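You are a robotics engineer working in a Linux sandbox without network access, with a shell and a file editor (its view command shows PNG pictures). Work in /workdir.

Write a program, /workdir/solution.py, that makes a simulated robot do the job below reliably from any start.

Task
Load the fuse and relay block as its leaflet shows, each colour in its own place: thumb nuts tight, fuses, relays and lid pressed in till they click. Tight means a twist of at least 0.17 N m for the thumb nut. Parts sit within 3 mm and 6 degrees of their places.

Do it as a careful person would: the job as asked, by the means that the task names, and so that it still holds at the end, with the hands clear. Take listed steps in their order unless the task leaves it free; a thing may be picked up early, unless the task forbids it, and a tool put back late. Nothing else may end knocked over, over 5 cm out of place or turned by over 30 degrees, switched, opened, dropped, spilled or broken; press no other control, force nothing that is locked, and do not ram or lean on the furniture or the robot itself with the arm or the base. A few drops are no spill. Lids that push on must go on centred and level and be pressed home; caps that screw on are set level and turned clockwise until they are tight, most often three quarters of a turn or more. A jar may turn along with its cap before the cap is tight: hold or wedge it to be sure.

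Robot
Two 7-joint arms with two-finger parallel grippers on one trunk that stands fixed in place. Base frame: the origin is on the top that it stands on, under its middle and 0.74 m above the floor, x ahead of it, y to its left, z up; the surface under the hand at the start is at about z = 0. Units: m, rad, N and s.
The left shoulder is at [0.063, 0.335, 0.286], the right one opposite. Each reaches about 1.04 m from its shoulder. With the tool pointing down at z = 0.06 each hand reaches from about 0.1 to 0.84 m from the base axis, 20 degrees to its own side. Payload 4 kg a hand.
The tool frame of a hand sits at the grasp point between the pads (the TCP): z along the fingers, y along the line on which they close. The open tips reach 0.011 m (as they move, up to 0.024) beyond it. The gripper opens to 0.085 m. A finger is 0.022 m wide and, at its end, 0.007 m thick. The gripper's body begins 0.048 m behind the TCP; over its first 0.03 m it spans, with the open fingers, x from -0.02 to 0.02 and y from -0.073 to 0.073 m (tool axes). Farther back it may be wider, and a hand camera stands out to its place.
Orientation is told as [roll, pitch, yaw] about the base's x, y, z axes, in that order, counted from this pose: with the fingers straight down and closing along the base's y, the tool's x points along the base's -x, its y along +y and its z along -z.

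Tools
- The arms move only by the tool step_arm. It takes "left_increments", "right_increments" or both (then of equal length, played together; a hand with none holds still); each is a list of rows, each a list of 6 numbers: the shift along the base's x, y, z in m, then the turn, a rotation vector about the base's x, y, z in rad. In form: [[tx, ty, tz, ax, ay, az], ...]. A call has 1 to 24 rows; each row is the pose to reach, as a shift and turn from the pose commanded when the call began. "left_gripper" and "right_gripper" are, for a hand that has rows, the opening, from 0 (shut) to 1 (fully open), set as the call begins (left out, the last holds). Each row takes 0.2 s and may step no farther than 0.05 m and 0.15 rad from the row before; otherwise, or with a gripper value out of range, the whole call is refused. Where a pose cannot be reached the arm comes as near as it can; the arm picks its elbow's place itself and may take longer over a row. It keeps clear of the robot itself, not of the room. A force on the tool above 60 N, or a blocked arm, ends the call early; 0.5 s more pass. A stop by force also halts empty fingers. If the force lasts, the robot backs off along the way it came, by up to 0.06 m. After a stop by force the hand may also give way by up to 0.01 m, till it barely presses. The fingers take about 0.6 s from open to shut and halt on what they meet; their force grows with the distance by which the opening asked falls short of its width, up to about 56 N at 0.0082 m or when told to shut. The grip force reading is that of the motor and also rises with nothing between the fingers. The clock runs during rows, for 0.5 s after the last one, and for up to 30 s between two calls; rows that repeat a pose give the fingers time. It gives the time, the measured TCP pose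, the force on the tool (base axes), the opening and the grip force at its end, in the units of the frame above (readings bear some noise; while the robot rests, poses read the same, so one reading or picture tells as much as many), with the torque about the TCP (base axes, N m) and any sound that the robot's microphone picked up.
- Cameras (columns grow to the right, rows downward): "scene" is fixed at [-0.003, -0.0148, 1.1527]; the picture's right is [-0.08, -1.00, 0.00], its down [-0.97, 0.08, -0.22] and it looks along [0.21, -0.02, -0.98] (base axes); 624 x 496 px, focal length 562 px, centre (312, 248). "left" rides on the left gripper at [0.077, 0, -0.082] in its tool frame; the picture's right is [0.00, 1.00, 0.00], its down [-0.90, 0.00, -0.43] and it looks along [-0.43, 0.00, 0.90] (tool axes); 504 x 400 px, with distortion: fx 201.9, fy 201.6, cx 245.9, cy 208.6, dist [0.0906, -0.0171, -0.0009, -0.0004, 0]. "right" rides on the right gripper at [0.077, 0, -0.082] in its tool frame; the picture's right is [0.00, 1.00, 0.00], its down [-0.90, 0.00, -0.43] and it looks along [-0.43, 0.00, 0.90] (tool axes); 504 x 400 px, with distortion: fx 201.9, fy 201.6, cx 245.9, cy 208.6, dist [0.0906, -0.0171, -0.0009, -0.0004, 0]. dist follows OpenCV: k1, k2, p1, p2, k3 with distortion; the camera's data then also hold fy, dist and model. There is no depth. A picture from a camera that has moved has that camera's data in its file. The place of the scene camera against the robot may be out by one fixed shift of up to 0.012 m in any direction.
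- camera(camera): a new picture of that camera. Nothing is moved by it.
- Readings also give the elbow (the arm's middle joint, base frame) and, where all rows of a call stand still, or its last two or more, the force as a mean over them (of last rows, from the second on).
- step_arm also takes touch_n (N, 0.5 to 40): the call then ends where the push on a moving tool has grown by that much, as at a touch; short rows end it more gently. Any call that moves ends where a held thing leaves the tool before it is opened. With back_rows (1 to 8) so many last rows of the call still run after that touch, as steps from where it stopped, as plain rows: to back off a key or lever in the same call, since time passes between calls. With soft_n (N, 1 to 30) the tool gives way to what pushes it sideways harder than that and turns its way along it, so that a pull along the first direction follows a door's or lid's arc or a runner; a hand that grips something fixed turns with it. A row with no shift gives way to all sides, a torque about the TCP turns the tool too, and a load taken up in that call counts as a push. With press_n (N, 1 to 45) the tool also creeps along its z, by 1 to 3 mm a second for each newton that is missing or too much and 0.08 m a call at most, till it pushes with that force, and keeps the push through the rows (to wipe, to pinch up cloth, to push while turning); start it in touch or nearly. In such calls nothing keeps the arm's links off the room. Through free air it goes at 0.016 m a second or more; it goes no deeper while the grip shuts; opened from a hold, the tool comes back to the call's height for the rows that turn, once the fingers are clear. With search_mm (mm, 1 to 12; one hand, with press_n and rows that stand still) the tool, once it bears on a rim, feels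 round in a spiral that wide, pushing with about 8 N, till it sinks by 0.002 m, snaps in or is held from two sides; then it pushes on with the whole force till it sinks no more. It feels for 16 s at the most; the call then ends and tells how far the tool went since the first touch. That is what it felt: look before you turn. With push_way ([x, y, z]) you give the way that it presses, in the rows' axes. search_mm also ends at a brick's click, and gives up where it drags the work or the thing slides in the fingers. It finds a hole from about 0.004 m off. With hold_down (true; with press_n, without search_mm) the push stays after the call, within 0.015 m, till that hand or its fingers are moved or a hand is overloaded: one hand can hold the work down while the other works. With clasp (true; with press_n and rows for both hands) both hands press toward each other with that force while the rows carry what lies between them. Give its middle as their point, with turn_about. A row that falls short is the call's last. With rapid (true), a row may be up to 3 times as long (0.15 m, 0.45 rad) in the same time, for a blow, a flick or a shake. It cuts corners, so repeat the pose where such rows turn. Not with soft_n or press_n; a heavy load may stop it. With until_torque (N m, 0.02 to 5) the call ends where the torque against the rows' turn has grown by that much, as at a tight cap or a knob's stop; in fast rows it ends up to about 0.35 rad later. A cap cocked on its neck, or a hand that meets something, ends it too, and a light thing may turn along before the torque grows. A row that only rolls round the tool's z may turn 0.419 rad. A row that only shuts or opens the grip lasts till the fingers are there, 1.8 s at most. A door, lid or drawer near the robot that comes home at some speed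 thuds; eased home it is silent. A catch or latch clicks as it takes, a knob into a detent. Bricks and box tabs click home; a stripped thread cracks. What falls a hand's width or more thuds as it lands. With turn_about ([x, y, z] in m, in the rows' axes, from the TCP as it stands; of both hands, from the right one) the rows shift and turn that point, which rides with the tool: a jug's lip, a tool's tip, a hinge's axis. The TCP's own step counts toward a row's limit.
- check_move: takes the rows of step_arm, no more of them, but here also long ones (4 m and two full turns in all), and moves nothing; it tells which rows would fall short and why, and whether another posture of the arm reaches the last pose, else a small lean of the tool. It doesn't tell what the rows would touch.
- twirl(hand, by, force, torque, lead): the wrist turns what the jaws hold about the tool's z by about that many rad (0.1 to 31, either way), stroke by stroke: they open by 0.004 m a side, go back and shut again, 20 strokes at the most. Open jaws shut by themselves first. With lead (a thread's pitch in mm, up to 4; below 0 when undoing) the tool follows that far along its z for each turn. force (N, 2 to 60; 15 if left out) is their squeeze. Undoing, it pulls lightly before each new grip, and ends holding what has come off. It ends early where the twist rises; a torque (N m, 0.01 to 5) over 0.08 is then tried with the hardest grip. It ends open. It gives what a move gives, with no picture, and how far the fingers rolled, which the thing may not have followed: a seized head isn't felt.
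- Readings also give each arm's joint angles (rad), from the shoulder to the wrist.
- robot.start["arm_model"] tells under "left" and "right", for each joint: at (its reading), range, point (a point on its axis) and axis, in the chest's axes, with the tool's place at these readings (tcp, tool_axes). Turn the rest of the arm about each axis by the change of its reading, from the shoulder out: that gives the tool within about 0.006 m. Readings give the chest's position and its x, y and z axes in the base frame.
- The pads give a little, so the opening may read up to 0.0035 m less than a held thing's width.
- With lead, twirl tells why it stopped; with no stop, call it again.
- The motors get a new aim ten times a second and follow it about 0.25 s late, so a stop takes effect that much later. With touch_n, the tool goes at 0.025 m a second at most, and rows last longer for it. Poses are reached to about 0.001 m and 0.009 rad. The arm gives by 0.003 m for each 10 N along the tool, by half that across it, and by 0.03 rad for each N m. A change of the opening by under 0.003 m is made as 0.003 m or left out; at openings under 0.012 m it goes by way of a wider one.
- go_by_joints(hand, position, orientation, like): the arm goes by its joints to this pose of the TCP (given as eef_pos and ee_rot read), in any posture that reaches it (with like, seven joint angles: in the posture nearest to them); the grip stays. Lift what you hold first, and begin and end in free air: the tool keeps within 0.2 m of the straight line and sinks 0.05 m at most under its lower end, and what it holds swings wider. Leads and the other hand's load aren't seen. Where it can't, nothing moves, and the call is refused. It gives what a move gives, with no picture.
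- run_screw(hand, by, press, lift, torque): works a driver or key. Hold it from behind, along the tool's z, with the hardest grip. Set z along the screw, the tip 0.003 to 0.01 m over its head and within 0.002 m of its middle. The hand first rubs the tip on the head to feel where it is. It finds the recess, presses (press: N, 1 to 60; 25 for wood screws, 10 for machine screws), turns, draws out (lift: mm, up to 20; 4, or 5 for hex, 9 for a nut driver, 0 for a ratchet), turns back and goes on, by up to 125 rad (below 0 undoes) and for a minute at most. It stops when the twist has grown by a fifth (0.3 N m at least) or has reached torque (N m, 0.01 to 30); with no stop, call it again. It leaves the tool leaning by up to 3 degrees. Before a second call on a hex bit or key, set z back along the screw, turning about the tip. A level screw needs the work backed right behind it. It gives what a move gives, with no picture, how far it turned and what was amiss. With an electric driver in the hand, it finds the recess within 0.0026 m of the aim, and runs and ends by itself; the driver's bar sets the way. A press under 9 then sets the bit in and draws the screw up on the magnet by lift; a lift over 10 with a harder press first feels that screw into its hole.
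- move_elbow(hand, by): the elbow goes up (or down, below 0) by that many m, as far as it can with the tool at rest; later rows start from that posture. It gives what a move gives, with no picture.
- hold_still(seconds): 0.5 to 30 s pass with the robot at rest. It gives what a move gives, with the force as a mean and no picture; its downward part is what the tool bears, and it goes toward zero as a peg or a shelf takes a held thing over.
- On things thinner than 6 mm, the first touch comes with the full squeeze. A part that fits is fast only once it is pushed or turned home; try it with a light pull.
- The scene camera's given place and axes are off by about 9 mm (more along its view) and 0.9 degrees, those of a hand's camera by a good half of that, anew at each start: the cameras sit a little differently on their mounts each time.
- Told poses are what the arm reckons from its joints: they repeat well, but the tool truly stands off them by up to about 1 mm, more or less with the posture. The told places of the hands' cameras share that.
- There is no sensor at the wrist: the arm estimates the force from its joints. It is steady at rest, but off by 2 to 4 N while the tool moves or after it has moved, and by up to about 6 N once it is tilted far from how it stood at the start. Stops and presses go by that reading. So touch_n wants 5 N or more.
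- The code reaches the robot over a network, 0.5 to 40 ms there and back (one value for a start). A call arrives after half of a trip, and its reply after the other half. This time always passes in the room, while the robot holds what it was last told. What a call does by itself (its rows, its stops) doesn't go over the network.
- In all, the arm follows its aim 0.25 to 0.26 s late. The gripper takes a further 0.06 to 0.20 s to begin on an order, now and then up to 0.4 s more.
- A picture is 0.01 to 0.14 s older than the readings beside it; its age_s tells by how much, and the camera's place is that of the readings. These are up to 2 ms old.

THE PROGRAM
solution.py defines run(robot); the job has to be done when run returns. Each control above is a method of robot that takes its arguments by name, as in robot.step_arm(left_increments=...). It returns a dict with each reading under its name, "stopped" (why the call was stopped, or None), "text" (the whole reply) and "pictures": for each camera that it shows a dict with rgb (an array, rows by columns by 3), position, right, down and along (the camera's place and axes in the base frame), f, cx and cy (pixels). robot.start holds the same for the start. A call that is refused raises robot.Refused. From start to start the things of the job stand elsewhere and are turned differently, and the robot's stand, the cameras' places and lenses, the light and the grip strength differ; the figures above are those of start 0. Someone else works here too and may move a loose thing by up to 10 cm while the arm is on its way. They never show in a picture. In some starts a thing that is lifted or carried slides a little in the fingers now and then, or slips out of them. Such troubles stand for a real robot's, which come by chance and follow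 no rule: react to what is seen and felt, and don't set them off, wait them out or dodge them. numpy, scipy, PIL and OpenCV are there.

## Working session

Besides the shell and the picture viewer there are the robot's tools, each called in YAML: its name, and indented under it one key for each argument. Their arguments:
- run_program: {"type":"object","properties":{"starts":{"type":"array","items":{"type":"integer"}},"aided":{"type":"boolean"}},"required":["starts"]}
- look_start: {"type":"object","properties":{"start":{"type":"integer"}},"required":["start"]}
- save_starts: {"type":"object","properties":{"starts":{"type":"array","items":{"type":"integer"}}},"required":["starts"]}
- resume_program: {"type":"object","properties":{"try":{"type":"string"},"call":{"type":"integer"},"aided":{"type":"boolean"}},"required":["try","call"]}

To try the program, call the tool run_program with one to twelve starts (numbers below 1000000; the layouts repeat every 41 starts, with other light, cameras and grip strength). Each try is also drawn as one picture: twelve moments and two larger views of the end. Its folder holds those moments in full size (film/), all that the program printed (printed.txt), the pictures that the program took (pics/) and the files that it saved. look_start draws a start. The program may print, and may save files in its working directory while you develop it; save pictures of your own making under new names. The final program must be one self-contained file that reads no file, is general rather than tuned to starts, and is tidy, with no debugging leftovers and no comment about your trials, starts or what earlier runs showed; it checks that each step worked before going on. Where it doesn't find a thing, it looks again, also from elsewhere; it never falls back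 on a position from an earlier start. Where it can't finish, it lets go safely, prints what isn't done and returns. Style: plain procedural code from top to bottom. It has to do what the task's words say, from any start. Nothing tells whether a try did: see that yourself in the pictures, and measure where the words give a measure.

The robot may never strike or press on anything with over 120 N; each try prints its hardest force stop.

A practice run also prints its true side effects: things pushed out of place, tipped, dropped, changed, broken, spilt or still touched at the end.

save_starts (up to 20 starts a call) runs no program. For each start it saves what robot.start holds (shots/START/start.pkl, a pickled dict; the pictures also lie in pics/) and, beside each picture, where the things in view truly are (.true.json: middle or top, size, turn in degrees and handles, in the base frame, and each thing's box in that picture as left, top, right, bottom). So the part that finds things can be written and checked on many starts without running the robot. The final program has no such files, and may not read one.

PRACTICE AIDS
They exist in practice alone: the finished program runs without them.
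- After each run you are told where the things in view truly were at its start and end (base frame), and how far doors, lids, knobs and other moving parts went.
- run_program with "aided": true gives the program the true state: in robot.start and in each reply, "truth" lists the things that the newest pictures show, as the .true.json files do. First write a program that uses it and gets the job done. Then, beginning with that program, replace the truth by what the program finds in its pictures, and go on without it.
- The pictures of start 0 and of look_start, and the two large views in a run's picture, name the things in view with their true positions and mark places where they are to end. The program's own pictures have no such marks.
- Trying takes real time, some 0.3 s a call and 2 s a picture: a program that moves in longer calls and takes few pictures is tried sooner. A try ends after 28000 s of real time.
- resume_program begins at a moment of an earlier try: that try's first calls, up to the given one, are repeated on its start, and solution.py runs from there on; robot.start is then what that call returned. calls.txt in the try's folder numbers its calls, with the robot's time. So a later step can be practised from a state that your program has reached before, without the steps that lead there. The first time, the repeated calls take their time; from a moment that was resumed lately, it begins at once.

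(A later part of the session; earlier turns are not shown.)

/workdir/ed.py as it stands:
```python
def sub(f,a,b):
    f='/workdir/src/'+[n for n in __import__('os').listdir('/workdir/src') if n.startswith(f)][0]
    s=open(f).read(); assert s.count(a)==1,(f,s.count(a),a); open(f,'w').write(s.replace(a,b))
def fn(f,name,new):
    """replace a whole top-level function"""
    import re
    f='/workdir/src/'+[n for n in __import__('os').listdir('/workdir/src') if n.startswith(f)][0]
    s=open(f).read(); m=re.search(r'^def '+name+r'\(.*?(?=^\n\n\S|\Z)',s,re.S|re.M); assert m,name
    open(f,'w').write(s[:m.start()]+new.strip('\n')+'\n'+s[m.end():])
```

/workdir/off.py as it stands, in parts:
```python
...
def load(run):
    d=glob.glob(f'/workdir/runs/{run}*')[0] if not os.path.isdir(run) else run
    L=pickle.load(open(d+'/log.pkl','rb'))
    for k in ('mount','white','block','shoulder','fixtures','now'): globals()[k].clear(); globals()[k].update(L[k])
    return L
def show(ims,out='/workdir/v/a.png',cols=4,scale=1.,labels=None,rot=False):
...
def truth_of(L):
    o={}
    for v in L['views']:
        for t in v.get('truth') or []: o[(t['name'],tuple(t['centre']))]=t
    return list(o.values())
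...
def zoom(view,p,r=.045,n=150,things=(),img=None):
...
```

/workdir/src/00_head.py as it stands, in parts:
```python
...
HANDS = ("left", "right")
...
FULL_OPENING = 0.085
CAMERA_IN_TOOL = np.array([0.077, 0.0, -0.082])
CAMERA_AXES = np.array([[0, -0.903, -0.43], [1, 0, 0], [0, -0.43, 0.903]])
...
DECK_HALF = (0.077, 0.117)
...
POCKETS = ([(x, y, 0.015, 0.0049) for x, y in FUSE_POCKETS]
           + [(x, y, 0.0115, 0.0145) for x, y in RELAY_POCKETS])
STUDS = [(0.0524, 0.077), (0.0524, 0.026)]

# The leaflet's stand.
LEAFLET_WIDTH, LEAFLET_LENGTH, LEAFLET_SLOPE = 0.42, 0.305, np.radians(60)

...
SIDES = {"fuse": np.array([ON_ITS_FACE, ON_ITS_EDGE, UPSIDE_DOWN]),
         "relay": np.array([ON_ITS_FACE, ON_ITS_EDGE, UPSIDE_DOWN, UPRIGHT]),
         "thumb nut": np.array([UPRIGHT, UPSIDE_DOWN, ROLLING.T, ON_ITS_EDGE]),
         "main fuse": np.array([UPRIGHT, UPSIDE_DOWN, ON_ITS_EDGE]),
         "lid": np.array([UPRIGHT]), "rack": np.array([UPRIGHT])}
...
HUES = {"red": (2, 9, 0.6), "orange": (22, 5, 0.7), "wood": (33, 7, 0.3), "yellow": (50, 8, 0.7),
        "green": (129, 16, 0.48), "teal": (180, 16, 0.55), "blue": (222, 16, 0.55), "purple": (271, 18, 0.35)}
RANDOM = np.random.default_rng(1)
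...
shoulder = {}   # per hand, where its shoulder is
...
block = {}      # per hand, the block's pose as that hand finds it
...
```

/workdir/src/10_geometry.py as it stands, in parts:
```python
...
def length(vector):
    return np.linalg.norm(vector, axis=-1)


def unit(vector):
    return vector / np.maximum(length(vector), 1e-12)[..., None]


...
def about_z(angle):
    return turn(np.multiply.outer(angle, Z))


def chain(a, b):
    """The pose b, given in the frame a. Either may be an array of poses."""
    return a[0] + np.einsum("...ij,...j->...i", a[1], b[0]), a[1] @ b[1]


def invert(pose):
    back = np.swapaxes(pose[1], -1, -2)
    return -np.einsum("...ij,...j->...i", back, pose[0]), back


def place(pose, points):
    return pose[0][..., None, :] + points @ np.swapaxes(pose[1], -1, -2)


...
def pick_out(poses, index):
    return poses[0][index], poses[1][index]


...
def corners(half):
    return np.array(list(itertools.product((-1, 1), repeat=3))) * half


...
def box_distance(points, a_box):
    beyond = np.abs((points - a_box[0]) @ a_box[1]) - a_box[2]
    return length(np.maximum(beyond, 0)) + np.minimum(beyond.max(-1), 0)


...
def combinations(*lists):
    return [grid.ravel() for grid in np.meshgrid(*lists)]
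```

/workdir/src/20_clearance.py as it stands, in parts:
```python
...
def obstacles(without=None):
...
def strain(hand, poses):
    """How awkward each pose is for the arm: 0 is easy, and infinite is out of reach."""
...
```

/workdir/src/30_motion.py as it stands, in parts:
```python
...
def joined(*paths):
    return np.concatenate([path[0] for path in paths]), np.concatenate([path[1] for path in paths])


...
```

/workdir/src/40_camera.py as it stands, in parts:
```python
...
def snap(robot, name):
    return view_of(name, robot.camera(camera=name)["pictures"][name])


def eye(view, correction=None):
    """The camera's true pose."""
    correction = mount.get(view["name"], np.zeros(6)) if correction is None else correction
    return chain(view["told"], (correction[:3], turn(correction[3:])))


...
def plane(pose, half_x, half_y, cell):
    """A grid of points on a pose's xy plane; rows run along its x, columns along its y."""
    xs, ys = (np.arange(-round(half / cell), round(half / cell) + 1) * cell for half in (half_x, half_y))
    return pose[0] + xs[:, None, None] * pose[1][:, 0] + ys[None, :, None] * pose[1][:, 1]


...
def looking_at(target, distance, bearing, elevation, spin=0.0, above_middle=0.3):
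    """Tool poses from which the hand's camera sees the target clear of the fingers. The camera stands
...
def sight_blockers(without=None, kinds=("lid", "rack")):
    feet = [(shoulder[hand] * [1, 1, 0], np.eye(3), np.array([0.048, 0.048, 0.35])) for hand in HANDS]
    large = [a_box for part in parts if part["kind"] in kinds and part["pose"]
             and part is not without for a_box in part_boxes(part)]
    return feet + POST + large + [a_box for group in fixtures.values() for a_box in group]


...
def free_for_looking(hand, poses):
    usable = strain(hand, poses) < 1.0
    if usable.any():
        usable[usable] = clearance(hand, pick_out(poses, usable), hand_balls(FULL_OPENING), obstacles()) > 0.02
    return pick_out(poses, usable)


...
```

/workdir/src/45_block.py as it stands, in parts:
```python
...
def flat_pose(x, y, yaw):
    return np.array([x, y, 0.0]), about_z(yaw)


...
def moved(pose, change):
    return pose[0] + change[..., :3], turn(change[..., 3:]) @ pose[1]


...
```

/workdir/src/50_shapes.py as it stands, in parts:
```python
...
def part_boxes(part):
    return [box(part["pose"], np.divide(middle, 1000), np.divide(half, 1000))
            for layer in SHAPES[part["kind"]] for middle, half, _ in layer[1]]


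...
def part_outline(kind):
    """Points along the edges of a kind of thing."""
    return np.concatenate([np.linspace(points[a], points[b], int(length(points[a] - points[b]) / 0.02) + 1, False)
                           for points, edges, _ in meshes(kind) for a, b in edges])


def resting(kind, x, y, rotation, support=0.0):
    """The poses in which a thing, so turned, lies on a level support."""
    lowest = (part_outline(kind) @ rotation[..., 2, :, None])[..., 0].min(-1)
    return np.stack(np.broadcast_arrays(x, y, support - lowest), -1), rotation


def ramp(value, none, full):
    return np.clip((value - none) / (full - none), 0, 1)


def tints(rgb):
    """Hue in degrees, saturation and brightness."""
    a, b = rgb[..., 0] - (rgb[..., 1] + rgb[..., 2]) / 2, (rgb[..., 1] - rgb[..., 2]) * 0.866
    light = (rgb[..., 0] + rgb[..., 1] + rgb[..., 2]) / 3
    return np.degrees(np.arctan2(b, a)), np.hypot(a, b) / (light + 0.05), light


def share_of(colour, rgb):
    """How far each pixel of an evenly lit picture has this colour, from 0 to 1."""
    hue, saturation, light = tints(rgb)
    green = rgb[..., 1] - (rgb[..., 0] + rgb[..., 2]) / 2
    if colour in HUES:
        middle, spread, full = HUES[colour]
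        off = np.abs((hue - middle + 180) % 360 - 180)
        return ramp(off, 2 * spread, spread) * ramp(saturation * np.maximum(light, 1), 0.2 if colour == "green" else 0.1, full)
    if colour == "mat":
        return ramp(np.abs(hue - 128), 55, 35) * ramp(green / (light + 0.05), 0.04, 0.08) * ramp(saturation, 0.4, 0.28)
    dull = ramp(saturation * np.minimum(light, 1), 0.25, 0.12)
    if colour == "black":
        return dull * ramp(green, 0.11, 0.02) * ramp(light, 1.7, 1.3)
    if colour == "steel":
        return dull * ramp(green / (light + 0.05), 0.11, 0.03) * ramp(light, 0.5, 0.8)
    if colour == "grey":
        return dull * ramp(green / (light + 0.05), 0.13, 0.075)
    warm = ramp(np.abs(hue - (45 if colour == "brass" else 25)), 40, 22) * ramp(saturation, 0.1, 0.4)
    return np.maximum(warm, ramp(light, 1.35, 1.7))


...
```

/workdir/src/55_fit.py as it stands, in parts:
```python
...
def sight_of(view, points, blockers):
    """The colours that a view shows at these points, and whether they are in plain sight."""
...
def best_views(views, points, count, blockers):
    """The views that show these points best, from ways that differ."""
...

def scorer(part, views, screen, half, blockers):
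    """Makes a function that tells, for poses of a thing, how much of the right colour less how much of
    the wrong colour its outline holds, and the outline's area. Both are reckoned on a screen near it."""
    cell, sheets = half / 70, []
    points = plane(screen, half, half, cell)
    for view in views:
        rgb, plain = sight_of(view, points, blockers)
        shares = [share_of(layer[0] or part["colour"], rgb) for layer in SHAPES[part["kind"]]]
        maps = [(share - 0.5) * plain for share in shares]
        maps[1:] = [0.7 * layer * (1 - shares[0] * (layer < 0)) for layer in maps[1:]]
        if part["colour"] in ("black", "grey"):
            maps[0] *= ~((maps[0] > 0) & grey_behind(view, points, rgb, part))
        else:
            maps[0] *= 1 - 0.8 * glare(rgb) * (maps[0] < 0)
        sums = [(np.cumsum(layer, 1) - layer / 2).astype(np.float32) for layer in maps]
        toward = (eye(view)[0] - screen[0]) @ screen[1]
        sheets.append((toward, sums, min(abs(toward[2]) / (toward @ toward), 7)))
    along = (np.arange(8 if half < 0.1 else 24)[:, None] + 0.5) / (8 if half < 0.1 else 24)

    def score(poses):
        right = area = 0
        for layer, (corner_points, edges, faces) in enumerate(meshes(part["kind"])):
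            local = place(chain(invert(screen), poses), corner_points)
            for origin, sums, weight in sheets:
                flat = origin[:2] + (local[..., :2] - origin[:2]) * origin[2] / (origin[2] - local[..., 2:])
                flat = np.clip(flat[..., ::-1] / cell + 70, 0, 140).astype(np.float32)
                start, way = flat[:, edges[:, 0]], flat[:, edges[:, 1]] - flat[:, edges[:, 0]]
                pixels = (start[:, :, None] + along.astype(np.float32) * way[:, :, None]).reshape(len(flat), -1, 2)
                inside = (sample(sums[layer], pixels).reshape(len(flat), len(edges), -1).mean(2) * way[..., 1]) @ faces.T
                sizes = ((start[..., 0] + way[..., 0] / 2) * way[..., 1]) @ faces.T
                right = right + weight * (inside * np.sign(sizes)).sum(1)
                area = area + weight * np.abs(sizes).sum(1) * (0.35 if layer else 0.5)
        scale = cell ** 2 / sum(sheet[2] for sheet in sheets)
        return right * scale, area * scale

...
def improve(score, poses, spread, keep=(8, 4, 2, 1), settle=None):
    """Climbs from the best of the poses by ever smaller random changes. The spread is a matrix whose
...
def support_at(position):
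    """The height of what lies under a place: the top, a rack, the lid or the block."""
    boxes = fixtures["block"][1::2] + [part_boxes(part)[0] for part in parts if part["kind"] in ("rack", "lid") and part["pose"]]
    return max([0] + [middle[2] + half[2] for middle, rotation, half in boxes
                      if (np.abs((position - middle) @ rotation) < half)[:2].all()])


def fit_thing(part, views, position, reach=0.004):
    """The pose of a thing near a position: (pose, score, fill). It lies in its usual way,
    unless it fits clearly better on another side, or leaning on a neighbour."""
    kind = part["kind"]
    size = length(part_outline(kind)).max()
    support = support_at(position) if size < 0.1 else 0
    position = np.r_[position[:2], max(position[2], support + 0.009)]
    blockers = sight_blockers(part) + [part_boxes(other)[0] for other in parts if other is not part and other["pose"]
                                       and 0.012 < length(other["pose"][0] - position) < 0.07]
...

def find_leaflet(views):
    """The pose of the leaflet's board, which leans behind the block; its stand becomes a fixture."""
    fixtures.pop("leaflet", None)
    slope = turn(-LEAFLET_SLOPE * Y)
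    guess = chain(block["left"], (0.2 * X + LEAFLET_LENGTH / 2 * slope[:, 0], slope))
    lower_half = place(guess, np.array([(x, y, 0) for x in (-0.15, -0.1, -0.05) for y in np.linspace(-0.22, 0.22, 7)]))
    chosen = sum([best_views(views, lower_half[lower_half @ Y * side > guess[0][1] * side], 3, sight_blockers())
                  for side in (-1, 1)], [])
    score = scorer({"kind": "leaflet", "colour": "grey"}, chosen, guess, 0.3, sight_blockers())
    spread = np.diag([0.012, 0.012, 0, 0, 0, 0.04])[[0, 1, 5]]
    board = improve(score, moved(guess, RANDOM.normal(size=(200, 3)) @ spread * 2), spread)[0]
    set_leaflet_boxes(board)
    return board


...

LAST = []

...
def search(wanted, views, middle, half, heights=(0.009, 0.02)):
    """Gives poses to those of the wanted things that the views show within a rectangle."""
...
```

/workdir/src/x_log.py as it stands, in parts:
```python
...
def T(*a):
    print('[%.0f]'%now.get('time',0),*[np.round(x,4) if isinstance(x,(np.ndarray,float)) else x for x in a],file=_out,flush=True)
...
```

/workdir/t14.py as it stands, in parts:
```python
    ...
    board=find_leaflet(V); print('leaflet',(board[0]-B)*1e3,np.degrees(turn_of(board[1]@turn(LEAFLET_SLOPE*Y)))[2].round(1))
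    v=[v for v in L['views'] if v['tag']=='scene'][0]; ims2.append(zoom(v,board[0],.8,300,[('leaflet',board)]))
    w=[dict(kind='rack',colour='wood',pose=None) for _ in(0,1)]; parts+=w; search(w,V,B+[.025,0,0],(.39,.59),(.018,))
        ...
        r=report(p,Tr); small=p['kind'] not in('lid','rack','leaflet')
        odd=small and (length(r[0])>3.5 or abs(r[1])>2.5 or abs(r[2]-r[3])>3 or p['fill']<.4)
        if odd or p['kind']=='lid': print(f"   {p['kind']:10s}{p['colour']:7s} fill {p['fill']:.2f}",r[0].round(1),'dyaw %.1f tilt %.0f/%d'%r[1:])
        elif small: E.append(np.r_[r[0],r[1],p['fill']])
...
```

View /workdir/v/a.png

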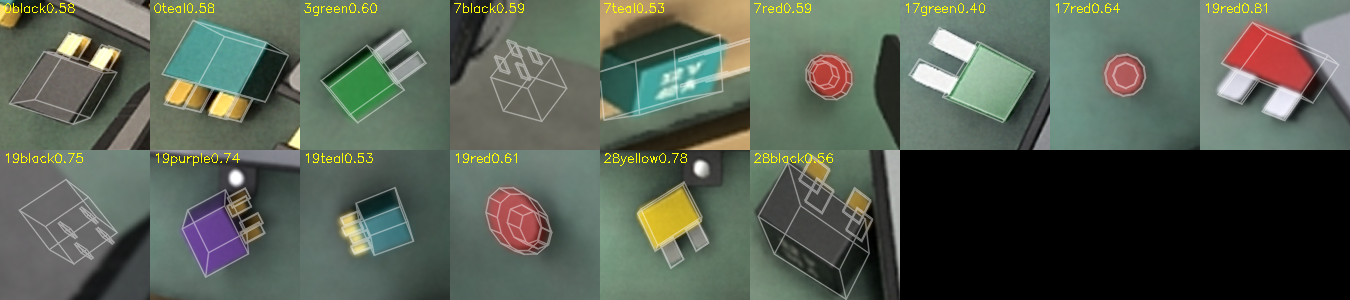

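```bash
cd /workdir && python3 - <<'E'
exec(open('ed.py').read())
fn('55','fit_thing','''
def neighbours(part, position):
    return sight_blockers(part) + [part_boxes(other)[0] for other in parts if other is not part and other["pose"]
                                   and 0.012 < length(other["pose"][0] - position) < 0.07]


def spread_for(kind):
    size = length(part_outline(kind)).max()
    return size, np.diag([0.002 + size / 50] * 3 + [0.003 / size + 0.02] * 3)


def fit_thing(part, views, position, reach=0.004):
    """The pose of a thing near a position: (pose, score, fill). It lies in its usual way, unless it fits
    clearly better on another side, leaning on a neighbour or sunk in a slot."""
    kind = part["kind"]
    size, spread = spread_for(kind)
    support = support_at(position) if size < 0.1 else 0
    position = np.r_[position[:2], max(position[2], support + 0.009)]
    blockers = neighbours(part, position)
    views = best_views(views, position + corners(size * np.array([0.6, 0.6, 0.1])), 4, blockers)
    if not views:
        return None, 0, 0
    score = scorer(part, views, (position, np.eye(3)), 1.5 * size + 0.022 + reach, blockers)

    def settle(poses, sunk=0.0):
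        low = resting(kind, poses[0][:, 0], poses[0][:, 1], poses[1], support)[0]
        return np.clip(poses[0], low - sunk * Z, low), poses[1]

    def lying_on(sides):
        dx, dy, yaw, side = combinations([-reach, 0, reach], [-reach, 0, reach], np.arange(24) * np.pi / 12, range(len(sides)))
        poses = position + np.stack([dx, dy, 0 * dx], 1), about_z(yaw) @ sides[side]
        return improve(score, poses, spread[[0, 1, 5]], settle=settle)

    fits = [lying_on(SIDES[kind][:1])]
    if size < 0.1 and fits[0][2] > 0.1:
        fits.append(lying_on(SIDES[kind][1:]))
        outline = place(fits[0][0], part_outline(kind))
        if support or any(box_distance(outline, a_box).min() < 0.004 for a_box in blockers + obstacles(part)):
            starts = [moved(fit[0], RANDOM.normal(size=(150, 6)) @ spread * 2) for fit in fits]
            if support:
                starts.append((position * [1, 1, 0] + support * Z + RANDOM.normal(size=(300, 3)) * 0.004,
                               about_z(RANDOM.uniform(0, np.pi, 300))))
            fits.append(improve(score, joined(*starts), spread, settle=lambda poses: settle(poses, min(support, 0.02))))
    LAST[:] = fits
    pose, right, fill = max(zip(fits, (1, 0.92, 0.88)), key=lambda entry: entry[0][1] * entry[1])[0]
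    if size < 0.1:
        around = score((pose[0] + about_z(np.arange(8) * np.pi / 4) @ X * 0.026, np.repeat([pose[1]], 8, 0)))
        blend = max(np.sort(around[0] / around[1])[-3], 0)
        right, fill = right * (1 - blend), fill - blend
    return pose, right, fill


def refit(part, view):
    """A thing's pose by a single close view, with its tilt as it is known. Gives the pose and its fill."""
    size, spread = spread_for(part["kind"])
    position = part["pose"][0]
    score = scorer(part, [view], (position, np.eye(3)), 1.5 * size + 0.02, neighbours(part, position))
    starts = moved(part["pose"], RANDOM.normal(size=(60, 3)) @ spread[[0, 1, 5]])
    return improve(score, starts, spread[[0, 1, 5]] * 0.6, (3, 2, 1, 1))[::2]
''')
s=open('src/55_fit.py').read()
i=s.index('def find_leaflet'); j=s.index('LAST = []')
leaf=s[i:j]; open('src/55_fit.py','w').write(s[:i]+s[j:])
open('src/60_leaflet.py','w').write('# ---------------------------------------------------------------- the leaflet\n\n'+leaf+'''def plan_colours(view, board):
    """Finds the leaflet's drawing of the loaded block from above, and reads the colour in each pocket."""
    cell = 0.0008
    rgb, plain = sight_of(view, plane(board, LEAFLET_LENGTH / 2, LEAFLET_WIDTH / 2, cell), [])
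    vivid = np.minimum(tints(rgb)[1], 0.5) * plain
    spots, best = POCKETS + [(*np.mean(STUDS, 0), 0.011, 0.036)], (0.45, None)
    for scale, yaw in itertools.product(np.arange(0.3, 0.56, 0.015), np.radians([-3, -1.5, 0, 1.5, 3])):
        points = plane(flat_pose(0, 0, -yaw), *DECK_HALF, cell / scale)
        patches = [(np.abs(points[..., :2] - spot[:2]) < spot[2:]).all(2) for spot in spots]
        fit = cv2.matchTemplate(vivid, np.sum(patches, 0, np.float32), cv2.TM_CCOEFF_NORMED)
        row, column = np.unravel_index(fit.argmax(), fit.shape)
        window = slice(row, row + points.shape[0]), slice(column, column + points.shape[1])
        if fit.max() > best[0] and plain[window].all():
            best = fit.max(), np.array([np.median(rgb[window][patch], 0) for patch in patches[:-1]])
    if best[1] is None:
        return None
    hue, saturation, _ = tints(best[1])
    colours = []
    for pockets, stock in ((slice(0, 8), FUSE_COLOURS * 2), (slice(8, None), RELAY_COLOURS * 2)):
        likeness = np.array([ramp(saturation, 0.2, 0.08) if colour == "black" else ramp(saturation, 0.08, 0.2)
                             * ramp(np.abs((hue - HUES[colour][0] + 180) % 360 - 180), 45, 10) for colour in stock]).T[pockets]
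        rows, chosen = linear_sum_assignment(-likeness)
        if likeness[rows, chosen].min() < 0.4:
            return None
        colours += [stock[k] for k in chosen]
    return colours


def read_leaflet(robot, board):
    """The colours that the leaflet asks for, pocket by pocket; None if no picture shows them."""
    corner = place(board, np.array([[-0.3 * LEAFLET_LENGTH, -LEAFLET_WIDTH / 3, 0]]))[0]
    facing = np.arctan2(board[1][1, 2], board[1][0, 2])
    for distance in (0.17, 0.21, 0.15, 0.26):
        bearing, elevation, spin = combinations(facing + np.array([0, -0.5, 0.5]), np.radians([62, 50, 40]), [0, np.pi])
        for hand in sorted(HANDS, key=lambda name: length(shoulder[name] - corner)):
            poses = free_for_looking(hand, looking_at(corner, distance, bearing, elevation, spin))
            slant = length(unit(chain(poses, (CAMERA_IN_TOOL, CAMERA_AXES))[0] - corner) - board[1][:, 2])
            for k in np.argsort(slant + strain(hand, poses))[:2]:
                if reach_out(robot, hand, pick_out(poses, k), FULL_OPENING):
                    colours = plan_colours(snap(robot, hand), board)
                    if colours:
                        return colours
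    return None
''')
sub('00','# The leaflet\'s stand.\n','FUSE_COLOURS, RELAY_COLOURS = ["red", "yellow", "green", "blue"], ["black", "purple", "teal"]\n\n# The leaflet\'s stand.\n')
s=open('t14.py').read()
s=s.replace("    v=[v for v in L['views'] if v['tag']=='scene'][0];","    print(plan_colours([v for v in L['views'] if v['tag']=='leaflet'][0],board) if any(v['tag']=='leaflet' for v in L['views']) else 'noview')\n    v=[v for v in L['views'] if v['tag']=='scene'][0];").replace("abs(r[1])>2.5","abs(r[1])>4").replace("or p['kind']=='lid'","")
open('t14.py','w').write(s)
sub('55','''        return np.clip(poses[0], low - sunk * Z, low), poses[1]''','''        return np.clip(poses[0], low - sunk * Z, low), poses[1]''')
E
python3 t14.py 014_start0 014_start3 014_start7 014_start17 014_start19 014_start28
```

```text
leaflet [278.72  -1.47 132.07] -0.2
None
014_start0 26s 17 [274.72 -90.93   0.  ] [275.4 -91.3   0. ]
   ok 17 mean [ 0.25 -1.48 -0.27  0.23  0.69] sd [0.56 0.67 0.24 1.18 0.09]
leaflet [277.79  -1.6  132.07] 0.6
None
014_start3 26s 21 [324.81 159.87   0.  ] [325.26 159.44   0.  ]
   ok 17 mean [ 0.11 -0.25 -0.29  0.13  0.65] sd [0.77 0.95 0.25 0.97 0.11]
leaflet [259.01  32.55 132.07] 0.5
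None
014_start7 24s 16 [323.71 159.18   0.  ] [324.13 159.24   0.  ]
   relay     teal    fill 0.50 [-0.9  7.3  8.6] dyaw 1.9 tilt 88/0
   thumb nut red     fill 0.59 [-211.2  374.9   -0.5] dyaw -0.0 tilt 0/0
   ok 15 mean [-0.88 -0.86 -0.3  -0.08  0.68] sd [0.86 0.7  0.24 1.23 0.1 ]
leaflet [276.52  -2.2  132.07] -1.6
None
014_start17 25s 16 [324.6   60.19   0.  ] [324.25  59.94   0.  ]
   fuse      green   fill 0.39 [-0.4 -0.3 -0.5] dyaw -0.5 tilt 90/90
   thumb nut red     fill 0.64 [174.8   6.8  -0.5] dyaw -0.0 tilt 0/0
   ok 15 mean [-0.5   0.43 -0.09 -0.02  0.67] sd [0.78 0.67 0.64 1.   0.11]
leaflet [274.69  -3.88 132.07] 1.0
None
014_start19 27s 16 [324.5  -40.05   0.  ] [323.76 -39.61   0.  ]
   fuse      red     fill 0.80 [-0.1  0.6 -0.5] dyaw -41.1 tilt 90/90
   relay     purple  fill 0.74 [-0.5  0.6  0.8] dyaw -3.3 tilt 82/90
   thumb nut red     fill 0.61 [-227.1  148.4   -0.5] dyaw -0.0 tilt 0/0
   ok 14 mean [-0.6   0.08 -0.29 -0.25  0.7 ] sd [0.78 0.49 0.25 1.54 0.1 ]
leaflet [276.77   1.46 132.07] 0.0
None
014_start28 24s 19 [ 324.89 -139.6     0.  ] [ 324.37 -139.05    0.  ]
   fuse      yellow  fill 0.78 [-0.5  0.2 -1.5] dyaw 25.8 tilt 90/79
   ok 16 mean [-0.3   1.24 -0.28  0.07  0.64] sd [0.83 0.81 0.25 1.16 0.08]
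```

```bash
cd /workdir && python3 - <<'E'
exec(open('ed.py').read())
sub('55','''        maps[1:] = [0.7 * layer * (1 - shares[0] * (layer < 0)) for layer in maps[1:]]
''','''        maps[1:] = [0.7 * layer * (1 - shares[0] * (layer < 0)) * ramp(np.mean(layer > 0), 0.4, 0.25) for layer in maps[1:]]
''')
E
cat > t17.py <<'E'
exec(open('off.py').read())
ims=[]
for run in ('014_start0','014_start17','014_start7'):
    L=load(run); v=[v for v in L['views'] if v['tag']=='leaflet'][0]
    board=find_leaflet([v for v in L['views'] if v['tag'] in('survey','cal')])
    cell=.0008
    rgb, plain = sight_of(v, plane(board, LEAFLET_LENGTH / 2, LEAFLET_WIDTH / 2, cell), [])
    vivid = np.minimum(tints(rgb)[1], 0.5) * plain
    ims+=[np.clip(rgb*117*plain[...,None],0,255).astype(np.uint8)[:150,:220][::-1,::-1],vivid[:150,:220][::-1,::-1]*500]
    spots= POCKETS + [(*np.mean(STUDS, 0), 0.011, 0.036)];o=[]
    for scale in np.arange(0.3, 0.56, 0.015):
        points = plane(flat_pose(0, 0, 0), *DECK_HALF, cell / scale)
        patches = [(np.abs(points[..., :2] - spot[:2]) < spot[2:]).all(2) for spot in spots]
        o.append(cv2.matchTemplate(vivid.astype(np.float32), np.sum(patches, 0, np.float32), cv2.TM_CCOEFF_NORMED).max())
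    print(np.array(o))
show(ims,cols=6)
E
python3 t17.py
```

```text
[1.   1.   0.99 1.   1.   1.   1.   1.   1.   1.   1.   1.   1.   1.   0.9  1.   1.   1.  ]
[1. 1. 1. 1. 1. 1. 1. 1. 1. 1. 1. 1. 1. 1. 1. 1. 1. 1.]
[1. 1. 1. 1. 1. 1. 1. 1. 1. 1. 1. 1. 1. 1. 1. 1. 1. 1.]
```

View /workdir/v/a.png

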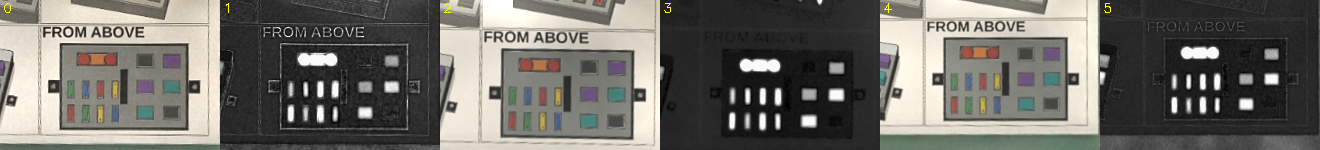

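```bash
cd /workdir && python3 - <<'E'
exec(open('ed.py').read())
sub('60','''        fit = cv2.matchTemplate(vivid, np.sum(patches, 0, np.float32), cv2.TM_CCOEFF_NORMED)
''','''        drawing = np.sum(patches, 0, np.float32)
        fit = cv2.matchTemplate(vivid, drawing, cv2.TM_CCOEFF_NORMED)
        fit *= cv2.matchTemplate(1 - plain, np.ones_like(drawing), cv2.TM_CCORR) < 0.5
''')
sub('60',' and plain[window].all():',':')
E
cat > t17.py <<'E'
exec(open('off.py').read())
for run in sorted(glob.glob('runs/014*')):
    L=load(run); v=[v for v in L['views'] if v['tag']=='leaflet'][0]
    board=find_leaflet([v for v in L['views'] if v['tag'] in('survey','cal')])
    print(plan_colours(v,board))
E
python3 t17.py; python3 t14.py 014_start7; cat src/x_h.py; grep -n "heard\|taken" runs/013_start0/trace.txt | head -3 | cut -c1-400; python3 - <<'E'
exec(open('/workdir/off.py').read())
L=load('013_start0'); print({k:(v if len(str(v))<80 else '...') for k,v in L['now'].items()})
E
```

```text
['green', 'blue', 'red', 'yellow', 'red', 'green', 'yellow', 'blue', 'black', 'purple', 'purple', 'teal', 'teal', 'black']
['green', 'blue', 'red', 'yellow', 'red', 'green', 'yellow', 'blue', 'black', 'purple', 'purple', 'teal', 'teal', 'black']
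['green', 'blue', 'red', 'yellow', 'red', 'green', 'yellow', 'blue', 'black', 'purple', 'purple', 'teal', 'teal', 'black']
['green', 'blue', 'red', 'yellow', 'red', 'green', 'yellow', 'blue', 'black', 'purple', 'purple', 'teal', 'teal', 'black']
['green', 'blue', 'red', 'yellow', 'red', 'green', 'yellow', 'blue', 'black', 'purple', 'purple', 'teal', 'teal', 'black']
['green', 'blue', 'red', 'yellow', 'red', 'green', 'yellow', 'blue', 'black', 'purple', 'purple', 'teal', 'teal', 'black']
leaflet [259.12  34.71 132.07] 0.5
['green', 'blue', 'red', 'yellow', 'red', 'green', 'yellow', 'blue', 'black', 'purple', 'purple', 'teal', 'teal', 'black']
014_start7 25s 16 [323.71 159.18   0.  ] [324.13 159.24   0.  ]
   relay     teal    fill 0.49 [-1.5 -5.4  9.2] dyaw 1.8 tilt 92/0
   thumb nut red     fill 0.59 [-211.3  374.9   -0.5] dyaw 0.0 tilt 0/0
   ok 15 mean [-0.88 -0.86 -0.3  -0.11  0.68] sd [0.85 0.72 0.24 1.23 0.1 ]
def lying(x,y,top_dir,thick):
    z=np.array([np.cos(top_dir),np.sin(top_dir),0]); return np.array([x,y,thick/2]),np.array([Z,np.cross(z,Z),z]).T
def tilted(H,thick,width,theta,back,h0):
    tz=np.array([-np.cos(theta),0,-np.sin(theta)]); tx=np.array([np.sin(theta),0,-np.cos(theta)]); Rm=np.array([tx,np.cross(tz,tx),tz]).T
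    corner=np.array([-thick/2+h0,0,H/2-back])
    return corner-(tip_reach(width)-.0005)*tz+0.011*tx,Rm
def TR(name):
    return [ (t['centre'],t['yaw'],t['tilt'],t['foot_top_z']) for t in now.get('truth',[]) if t['name']==name and t['centre'][2]>0.03]
def relocate(robot,h,part,dest,H,thick,width):
    for flip in (0,np.pi):
        g=chain(tilted(H,thick,width,0,0,0.002),(np.zeros(3),about_z(flip))); G=chain(part,g)
        if travel(robot,h,shifted(G,0.05*Z),width+0.016,G): break
    go_straight(robot,h,G,pace=0.02); set_fingers(robot,h,0,1); R(h,'shut')
    D=chain(dest,g); go_straight(robot,h,shifted(G,0.05*Z)); travel(robot,h,shifted(D,0.05*Z)); go_straight(robot,h,shifted(D,0.0005*Z),pace=.02); R(h,'put')
    set_fingers(robot,h,width+.012,1); go_straight(robot,h,shifted(D,0.05*Z))
def trial(robot,h,name,part,H,thick,width,back,h0,px,py,yaws,err=(0,0)):
    g=tilted(H,thick,width,np.radians(60),back,h0); G=chain(part,g); pre=shifted(G,0.05*Z)
    if not travel(robot,h,pre,width+0.016,G): T('no route'); return
    TAG[0]='pre'; snap(robot,h)
    go_straight(robot,h,G,pace=0.02); R(h,'at'); set_fingers(robot,h,0,1); R(h,'shut'); TAG[0]='shut'; snap(robot,h)
    go_straight(robot,h,shifted(G,0.12*Z)); R(h,'up')
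    for yaw in yaws:
        seat=chain(block[h],(np.array([px+err[0],py+err[1],DECK_Z+H/2]),about_z(yaw))); P=chain(seat,g)
        if strain(h,P)<2 and travel(robot,h,shifted(P,0.03*Z),None,P): break
    else: T('no route2'); return
    go_straight(robot,h,shifted(P,0.003*Z),pace=0.02); R(h,'near'); TAG[0]='near'; note(robot.camera(camera=h)); T(TR(name)); snap(robot,h)
    T('blade tips at deck when tcp z',P[0]*1e3)
    for d in range(14):
        r=step(robot,h,[[0,0,-0.002,0,0,0]]); R(h,'down'); 
        if now[h+'_contact_force'][2]>12: break
    TAG[0]='in'; snap(robot,h); note(robot.camera(camera=h)); T(TR(name))
    set_fingers(robot,h,width+0.008,1); R(h,'open'); TAG[0]='open'; snap(robot,h); note(robot.camera(camera=h)); T(TR(name))
    go_straight(robot,h,shifted(tool_pose(h),0.06*Z))
    c=place(block[h],np.array([[px,py,DECK_Z]]))[0]
    up=(c+(0.04+tip_reach(0))*Z,min((about_z(k*np.pi/2)@TOOL_DOWN for k in range(4)),key=lambda m:length(turn_of(m@tool_pose(h)[1].T))))
    travel(robot,h,up,0); TAG[0]='over'; snap(robot,h)
    step(robot,h,[[0,0,-0.002*k,0,0,0] for k in range(1,21)],touch_n=6); R(h,'touch')
    for k in range(16):
        step(robot,h,[[0,0,-0.002,0,0,0]]); R(h,'press')
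        if now[h+'_contact_force'][2]>48: break
    go_straight(robot,h,shifted(up,0.03*Z)); TAG[0]='pressed'; snap(robot,h); note(robot.camera(camera=h)); T(TR(name))
33:[139] press p [ 273.6 -179.5   88.8] F [-5.5, -0.9, 26.9] M [-0.23, -0.08, 0.03] w 0.0 45.6 | heard: snap
73:[200] press p [271.  -18.   82.2] F [-1.1, -2.1, 10.7] M [0.02, -0.32, -0.02] w 0.0 45.8 | heard: snap
{'stopped': None, 'text': 'taken', 'time': 266.2, 'left_eef_pos': [0.2259, -0.1311, 0.1166], 'left_ee_rot': [-0.003, 0.001, -0.002], 'left_contact_force': [-1.7, -1.5, 0.4], 'left_wrist_torque': [0.12, -0.09, -0.04], 'left_gripper_width': 0.0, 'left_finger_force': 41.0, 'left_joint angles': [0.606, 0.974, -1.178, 1.609, 0.946, 1.222, 1.162], 'left_elbow': [0.3478, 0.141, 0.527], 'right_eef_pos': [0.3325, -0.5156, 0.3506], 'right_ee_rot': [0.002, -0.002, 2.536], 'right_contact_force': [-0.4, 0.9, 0.7], 'right_wrist_torque': [-0.09, -0.33, 0.1], 'right_gripper_width': 0.0, 'right_finger_force': 44.9, 'right_joint angles': [-1.227, 0.08, -0.677, 1.655, 0.052, 1.426, -0.061], 'right_elbow': [0.0641, -0.36, 0.7061], "right joints allow a turn about the tool's z of": [2.967, -4.189], 'chest position': [0.0, -0.0, 0.2859], 'chest axes': [[1.0, 0.0, 0.0], [0.0, 1.0, 0.0], [0.0, 0.0, 1.0]], 'truth': '...', 'arm_model': '...', 'left_mean force': [0.09, 1.96, 0.48], 'right_mean force': [-0.5, 1.0, 0.63], 'taken': '', 'stopped in row 9 (right hand)': '...', 'stopped in row 12 (right hand)': '...', "left joints allow a turn about the tool's z of": [2.094, -5.585], 'stops so far': '1, the hardest at 60 N', 'stopped in row 1 (left hand)': '...'}
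```

```bash
cd /workdir && python3 - <<'E'
exec(open('ed.py').read())
sub('55',' * ramp(np.mean(layer > 0), 0.4, 0.25)','')
sub('55','def scorer(part, views, screen, half, blockers):','def scorer(part, views, screen, half, blockers, support=0.0):')
sub('55','''            local = place(chain(invert(screen), poses), corner_points)
''','''            world = place(poses, corner_points)
            world[..., 2] = np.maximum(world[..., 2], support)
            local = (world - screen[0]) @ screen[1]
''')
sub('55','1.5 * size + 0.022 + reach, blockers)','1.5 * size + 0.022 + reach, blockers, support)')
sub('55','1.5 * size + 0.02, neighbours(part, position))','1.5 * size + 0.02, neighbours(part, position),\n                   support_at(position) if size < 0.1 else 0)')
sub('50','''    return np.maximum(warm, ramp(light, 1.35, 1.7))
''','''    wood = ramp(np.abs(hue - 32), 11, 7) * ramp(np.abs(saturation - 0.42), 0.25, 0.17)
    return np.maximum(warm, ramp(light, 1.35, 1.7)) * (1 - wood)
''')
E
python3 t14.py 014_start7 014_start28
```

```text
leaflet [259.11  33.94 132.07] 0.5
['green', 'blue', 'red', 'yellow', 'red', 'green', 'yellow', 'blue', 'black', 'purple', 'purple', 'teal', 'teal', 'black']
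014_start7 24s 16 [323.71 159.18   0.  ] [324.13 159.24   0.  ]
   relay     teal    fill 0.45 [ 1.2  1.5 13.8] dyaw 1.2 tilt 158/0
   thumb nut red     fill 0.58 [-211.3  374.9   -0.5] dyaw -0.0 tilt 0/0
   main fuse orange  fill 0.41 [ 1.  -3.2  2.5] dyaw -0.7 tilt 90/0
   ok 14 mean [-0.96 -0.77 -0.32 -0.22  0.67] sd [0.8  0.68 0.24 1.27 0.11]
leaflet [276.77   1.19 132.07] 0.0
['green', 'blue', 'red', 'yellow', 'red', 'green', 'yellow', 'blue', 'black', 'purple', 'purple', 'teal', 'teal', 'black']
014_start28 25s 19 [ 324.89 -139.6     0.  ] [ 324.37 -139.05    0.  ]
   fuse      yellow  fill 0.78 [-0.5  0.2 -1.5] dyaw 25.8 tilt 90/79
   main fuse orange  fill 0.56 [ 3.9 -0.2  2.5] dyaw 1.4 tilt 90/0
   ok 15 mean [-0.48  1.31 -0.3   0.04  0.63] sd [0.63 0.78 0.24 1.22 0.1 ]
```

```bash
cd /workdir && python3 - <<'E'
exec(open('ed.py').read())
sub('50','wood = ramp(np.abs(hue - 32), 11, 7)','wood = (colour == "brass") * ramp(np.abs(hue - 32), 11, 7)')
E
cat > t19.py <<'E'
exec(open('off.py').read())
L=load('014_start7'); V=[v for v in L['views'] if v['tag'] in('survey','cal')]; Tr=truth_of(L); B=block['left'][0]
find_leaflet(V)
w=[dict(kind='rack',colour='wood',pose=None) for _ in(0,1)]; parts+=w; search(w,V,B+[.025,0,0],(.39,.59),(.018,))
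t=[t for t in Tr if 'relay' in t['name'] and t['tilt']==0][0]; print(t); p=np.array(t['centre'])
part=dict(kind='relay',colour='teal'); r=fit_thing(part,V,p+[0,0,.001]); print([(f[1]*1e6,f[2],f[0][0]*1e3,f[0][1][2]) for f in LAST])
pos=np.r_[p[:2],.027]; bl=neighbours(part,pos); vs=best_views(V,pos+corners(.025*np.array([.6,.6,.1])),4,bl)
sc=scorer(part,vs,(pos,np.eye(3)),.063,bl,.018); T=(p[None],np.eye(3)[None]); print(np.array(sc(T))*1e6)
show([zoom(v,p,things=[('relay',(p,np.eye(3)))]) for v in vs]+[zoom(v,p,things=[('relay',r[0])]) for v in vs],cols=8)
E
python3 t19.py
```

```text
{'name': 'plug-in relay', 'centre': [0.417, -0.078, 0.025], 'size': [0.028, 0.022, 0.038], 'yaw': -90.0, 'tilt': 0, 'foot_top_z': [0.006, 0.044]}
[(np.float64(492.6505295517825), np.float64(0.3053107900958054), array([420.09, -81.82,  29.  ]), array([1., 0., 0.])), (np.float64(668.5046357469148), np.float64(0.40284375878161444), array([416.96, -77.82,  37.  ]), array([ 0.,  0., -1.])), (np.float64(735.226971499739), np.float64(0.4731746834300023), array([415.46, -77.68,  27.28]), array([0.26, 0.06, 0.96]))]
[[ 675.92]
 [1519.71]]
```

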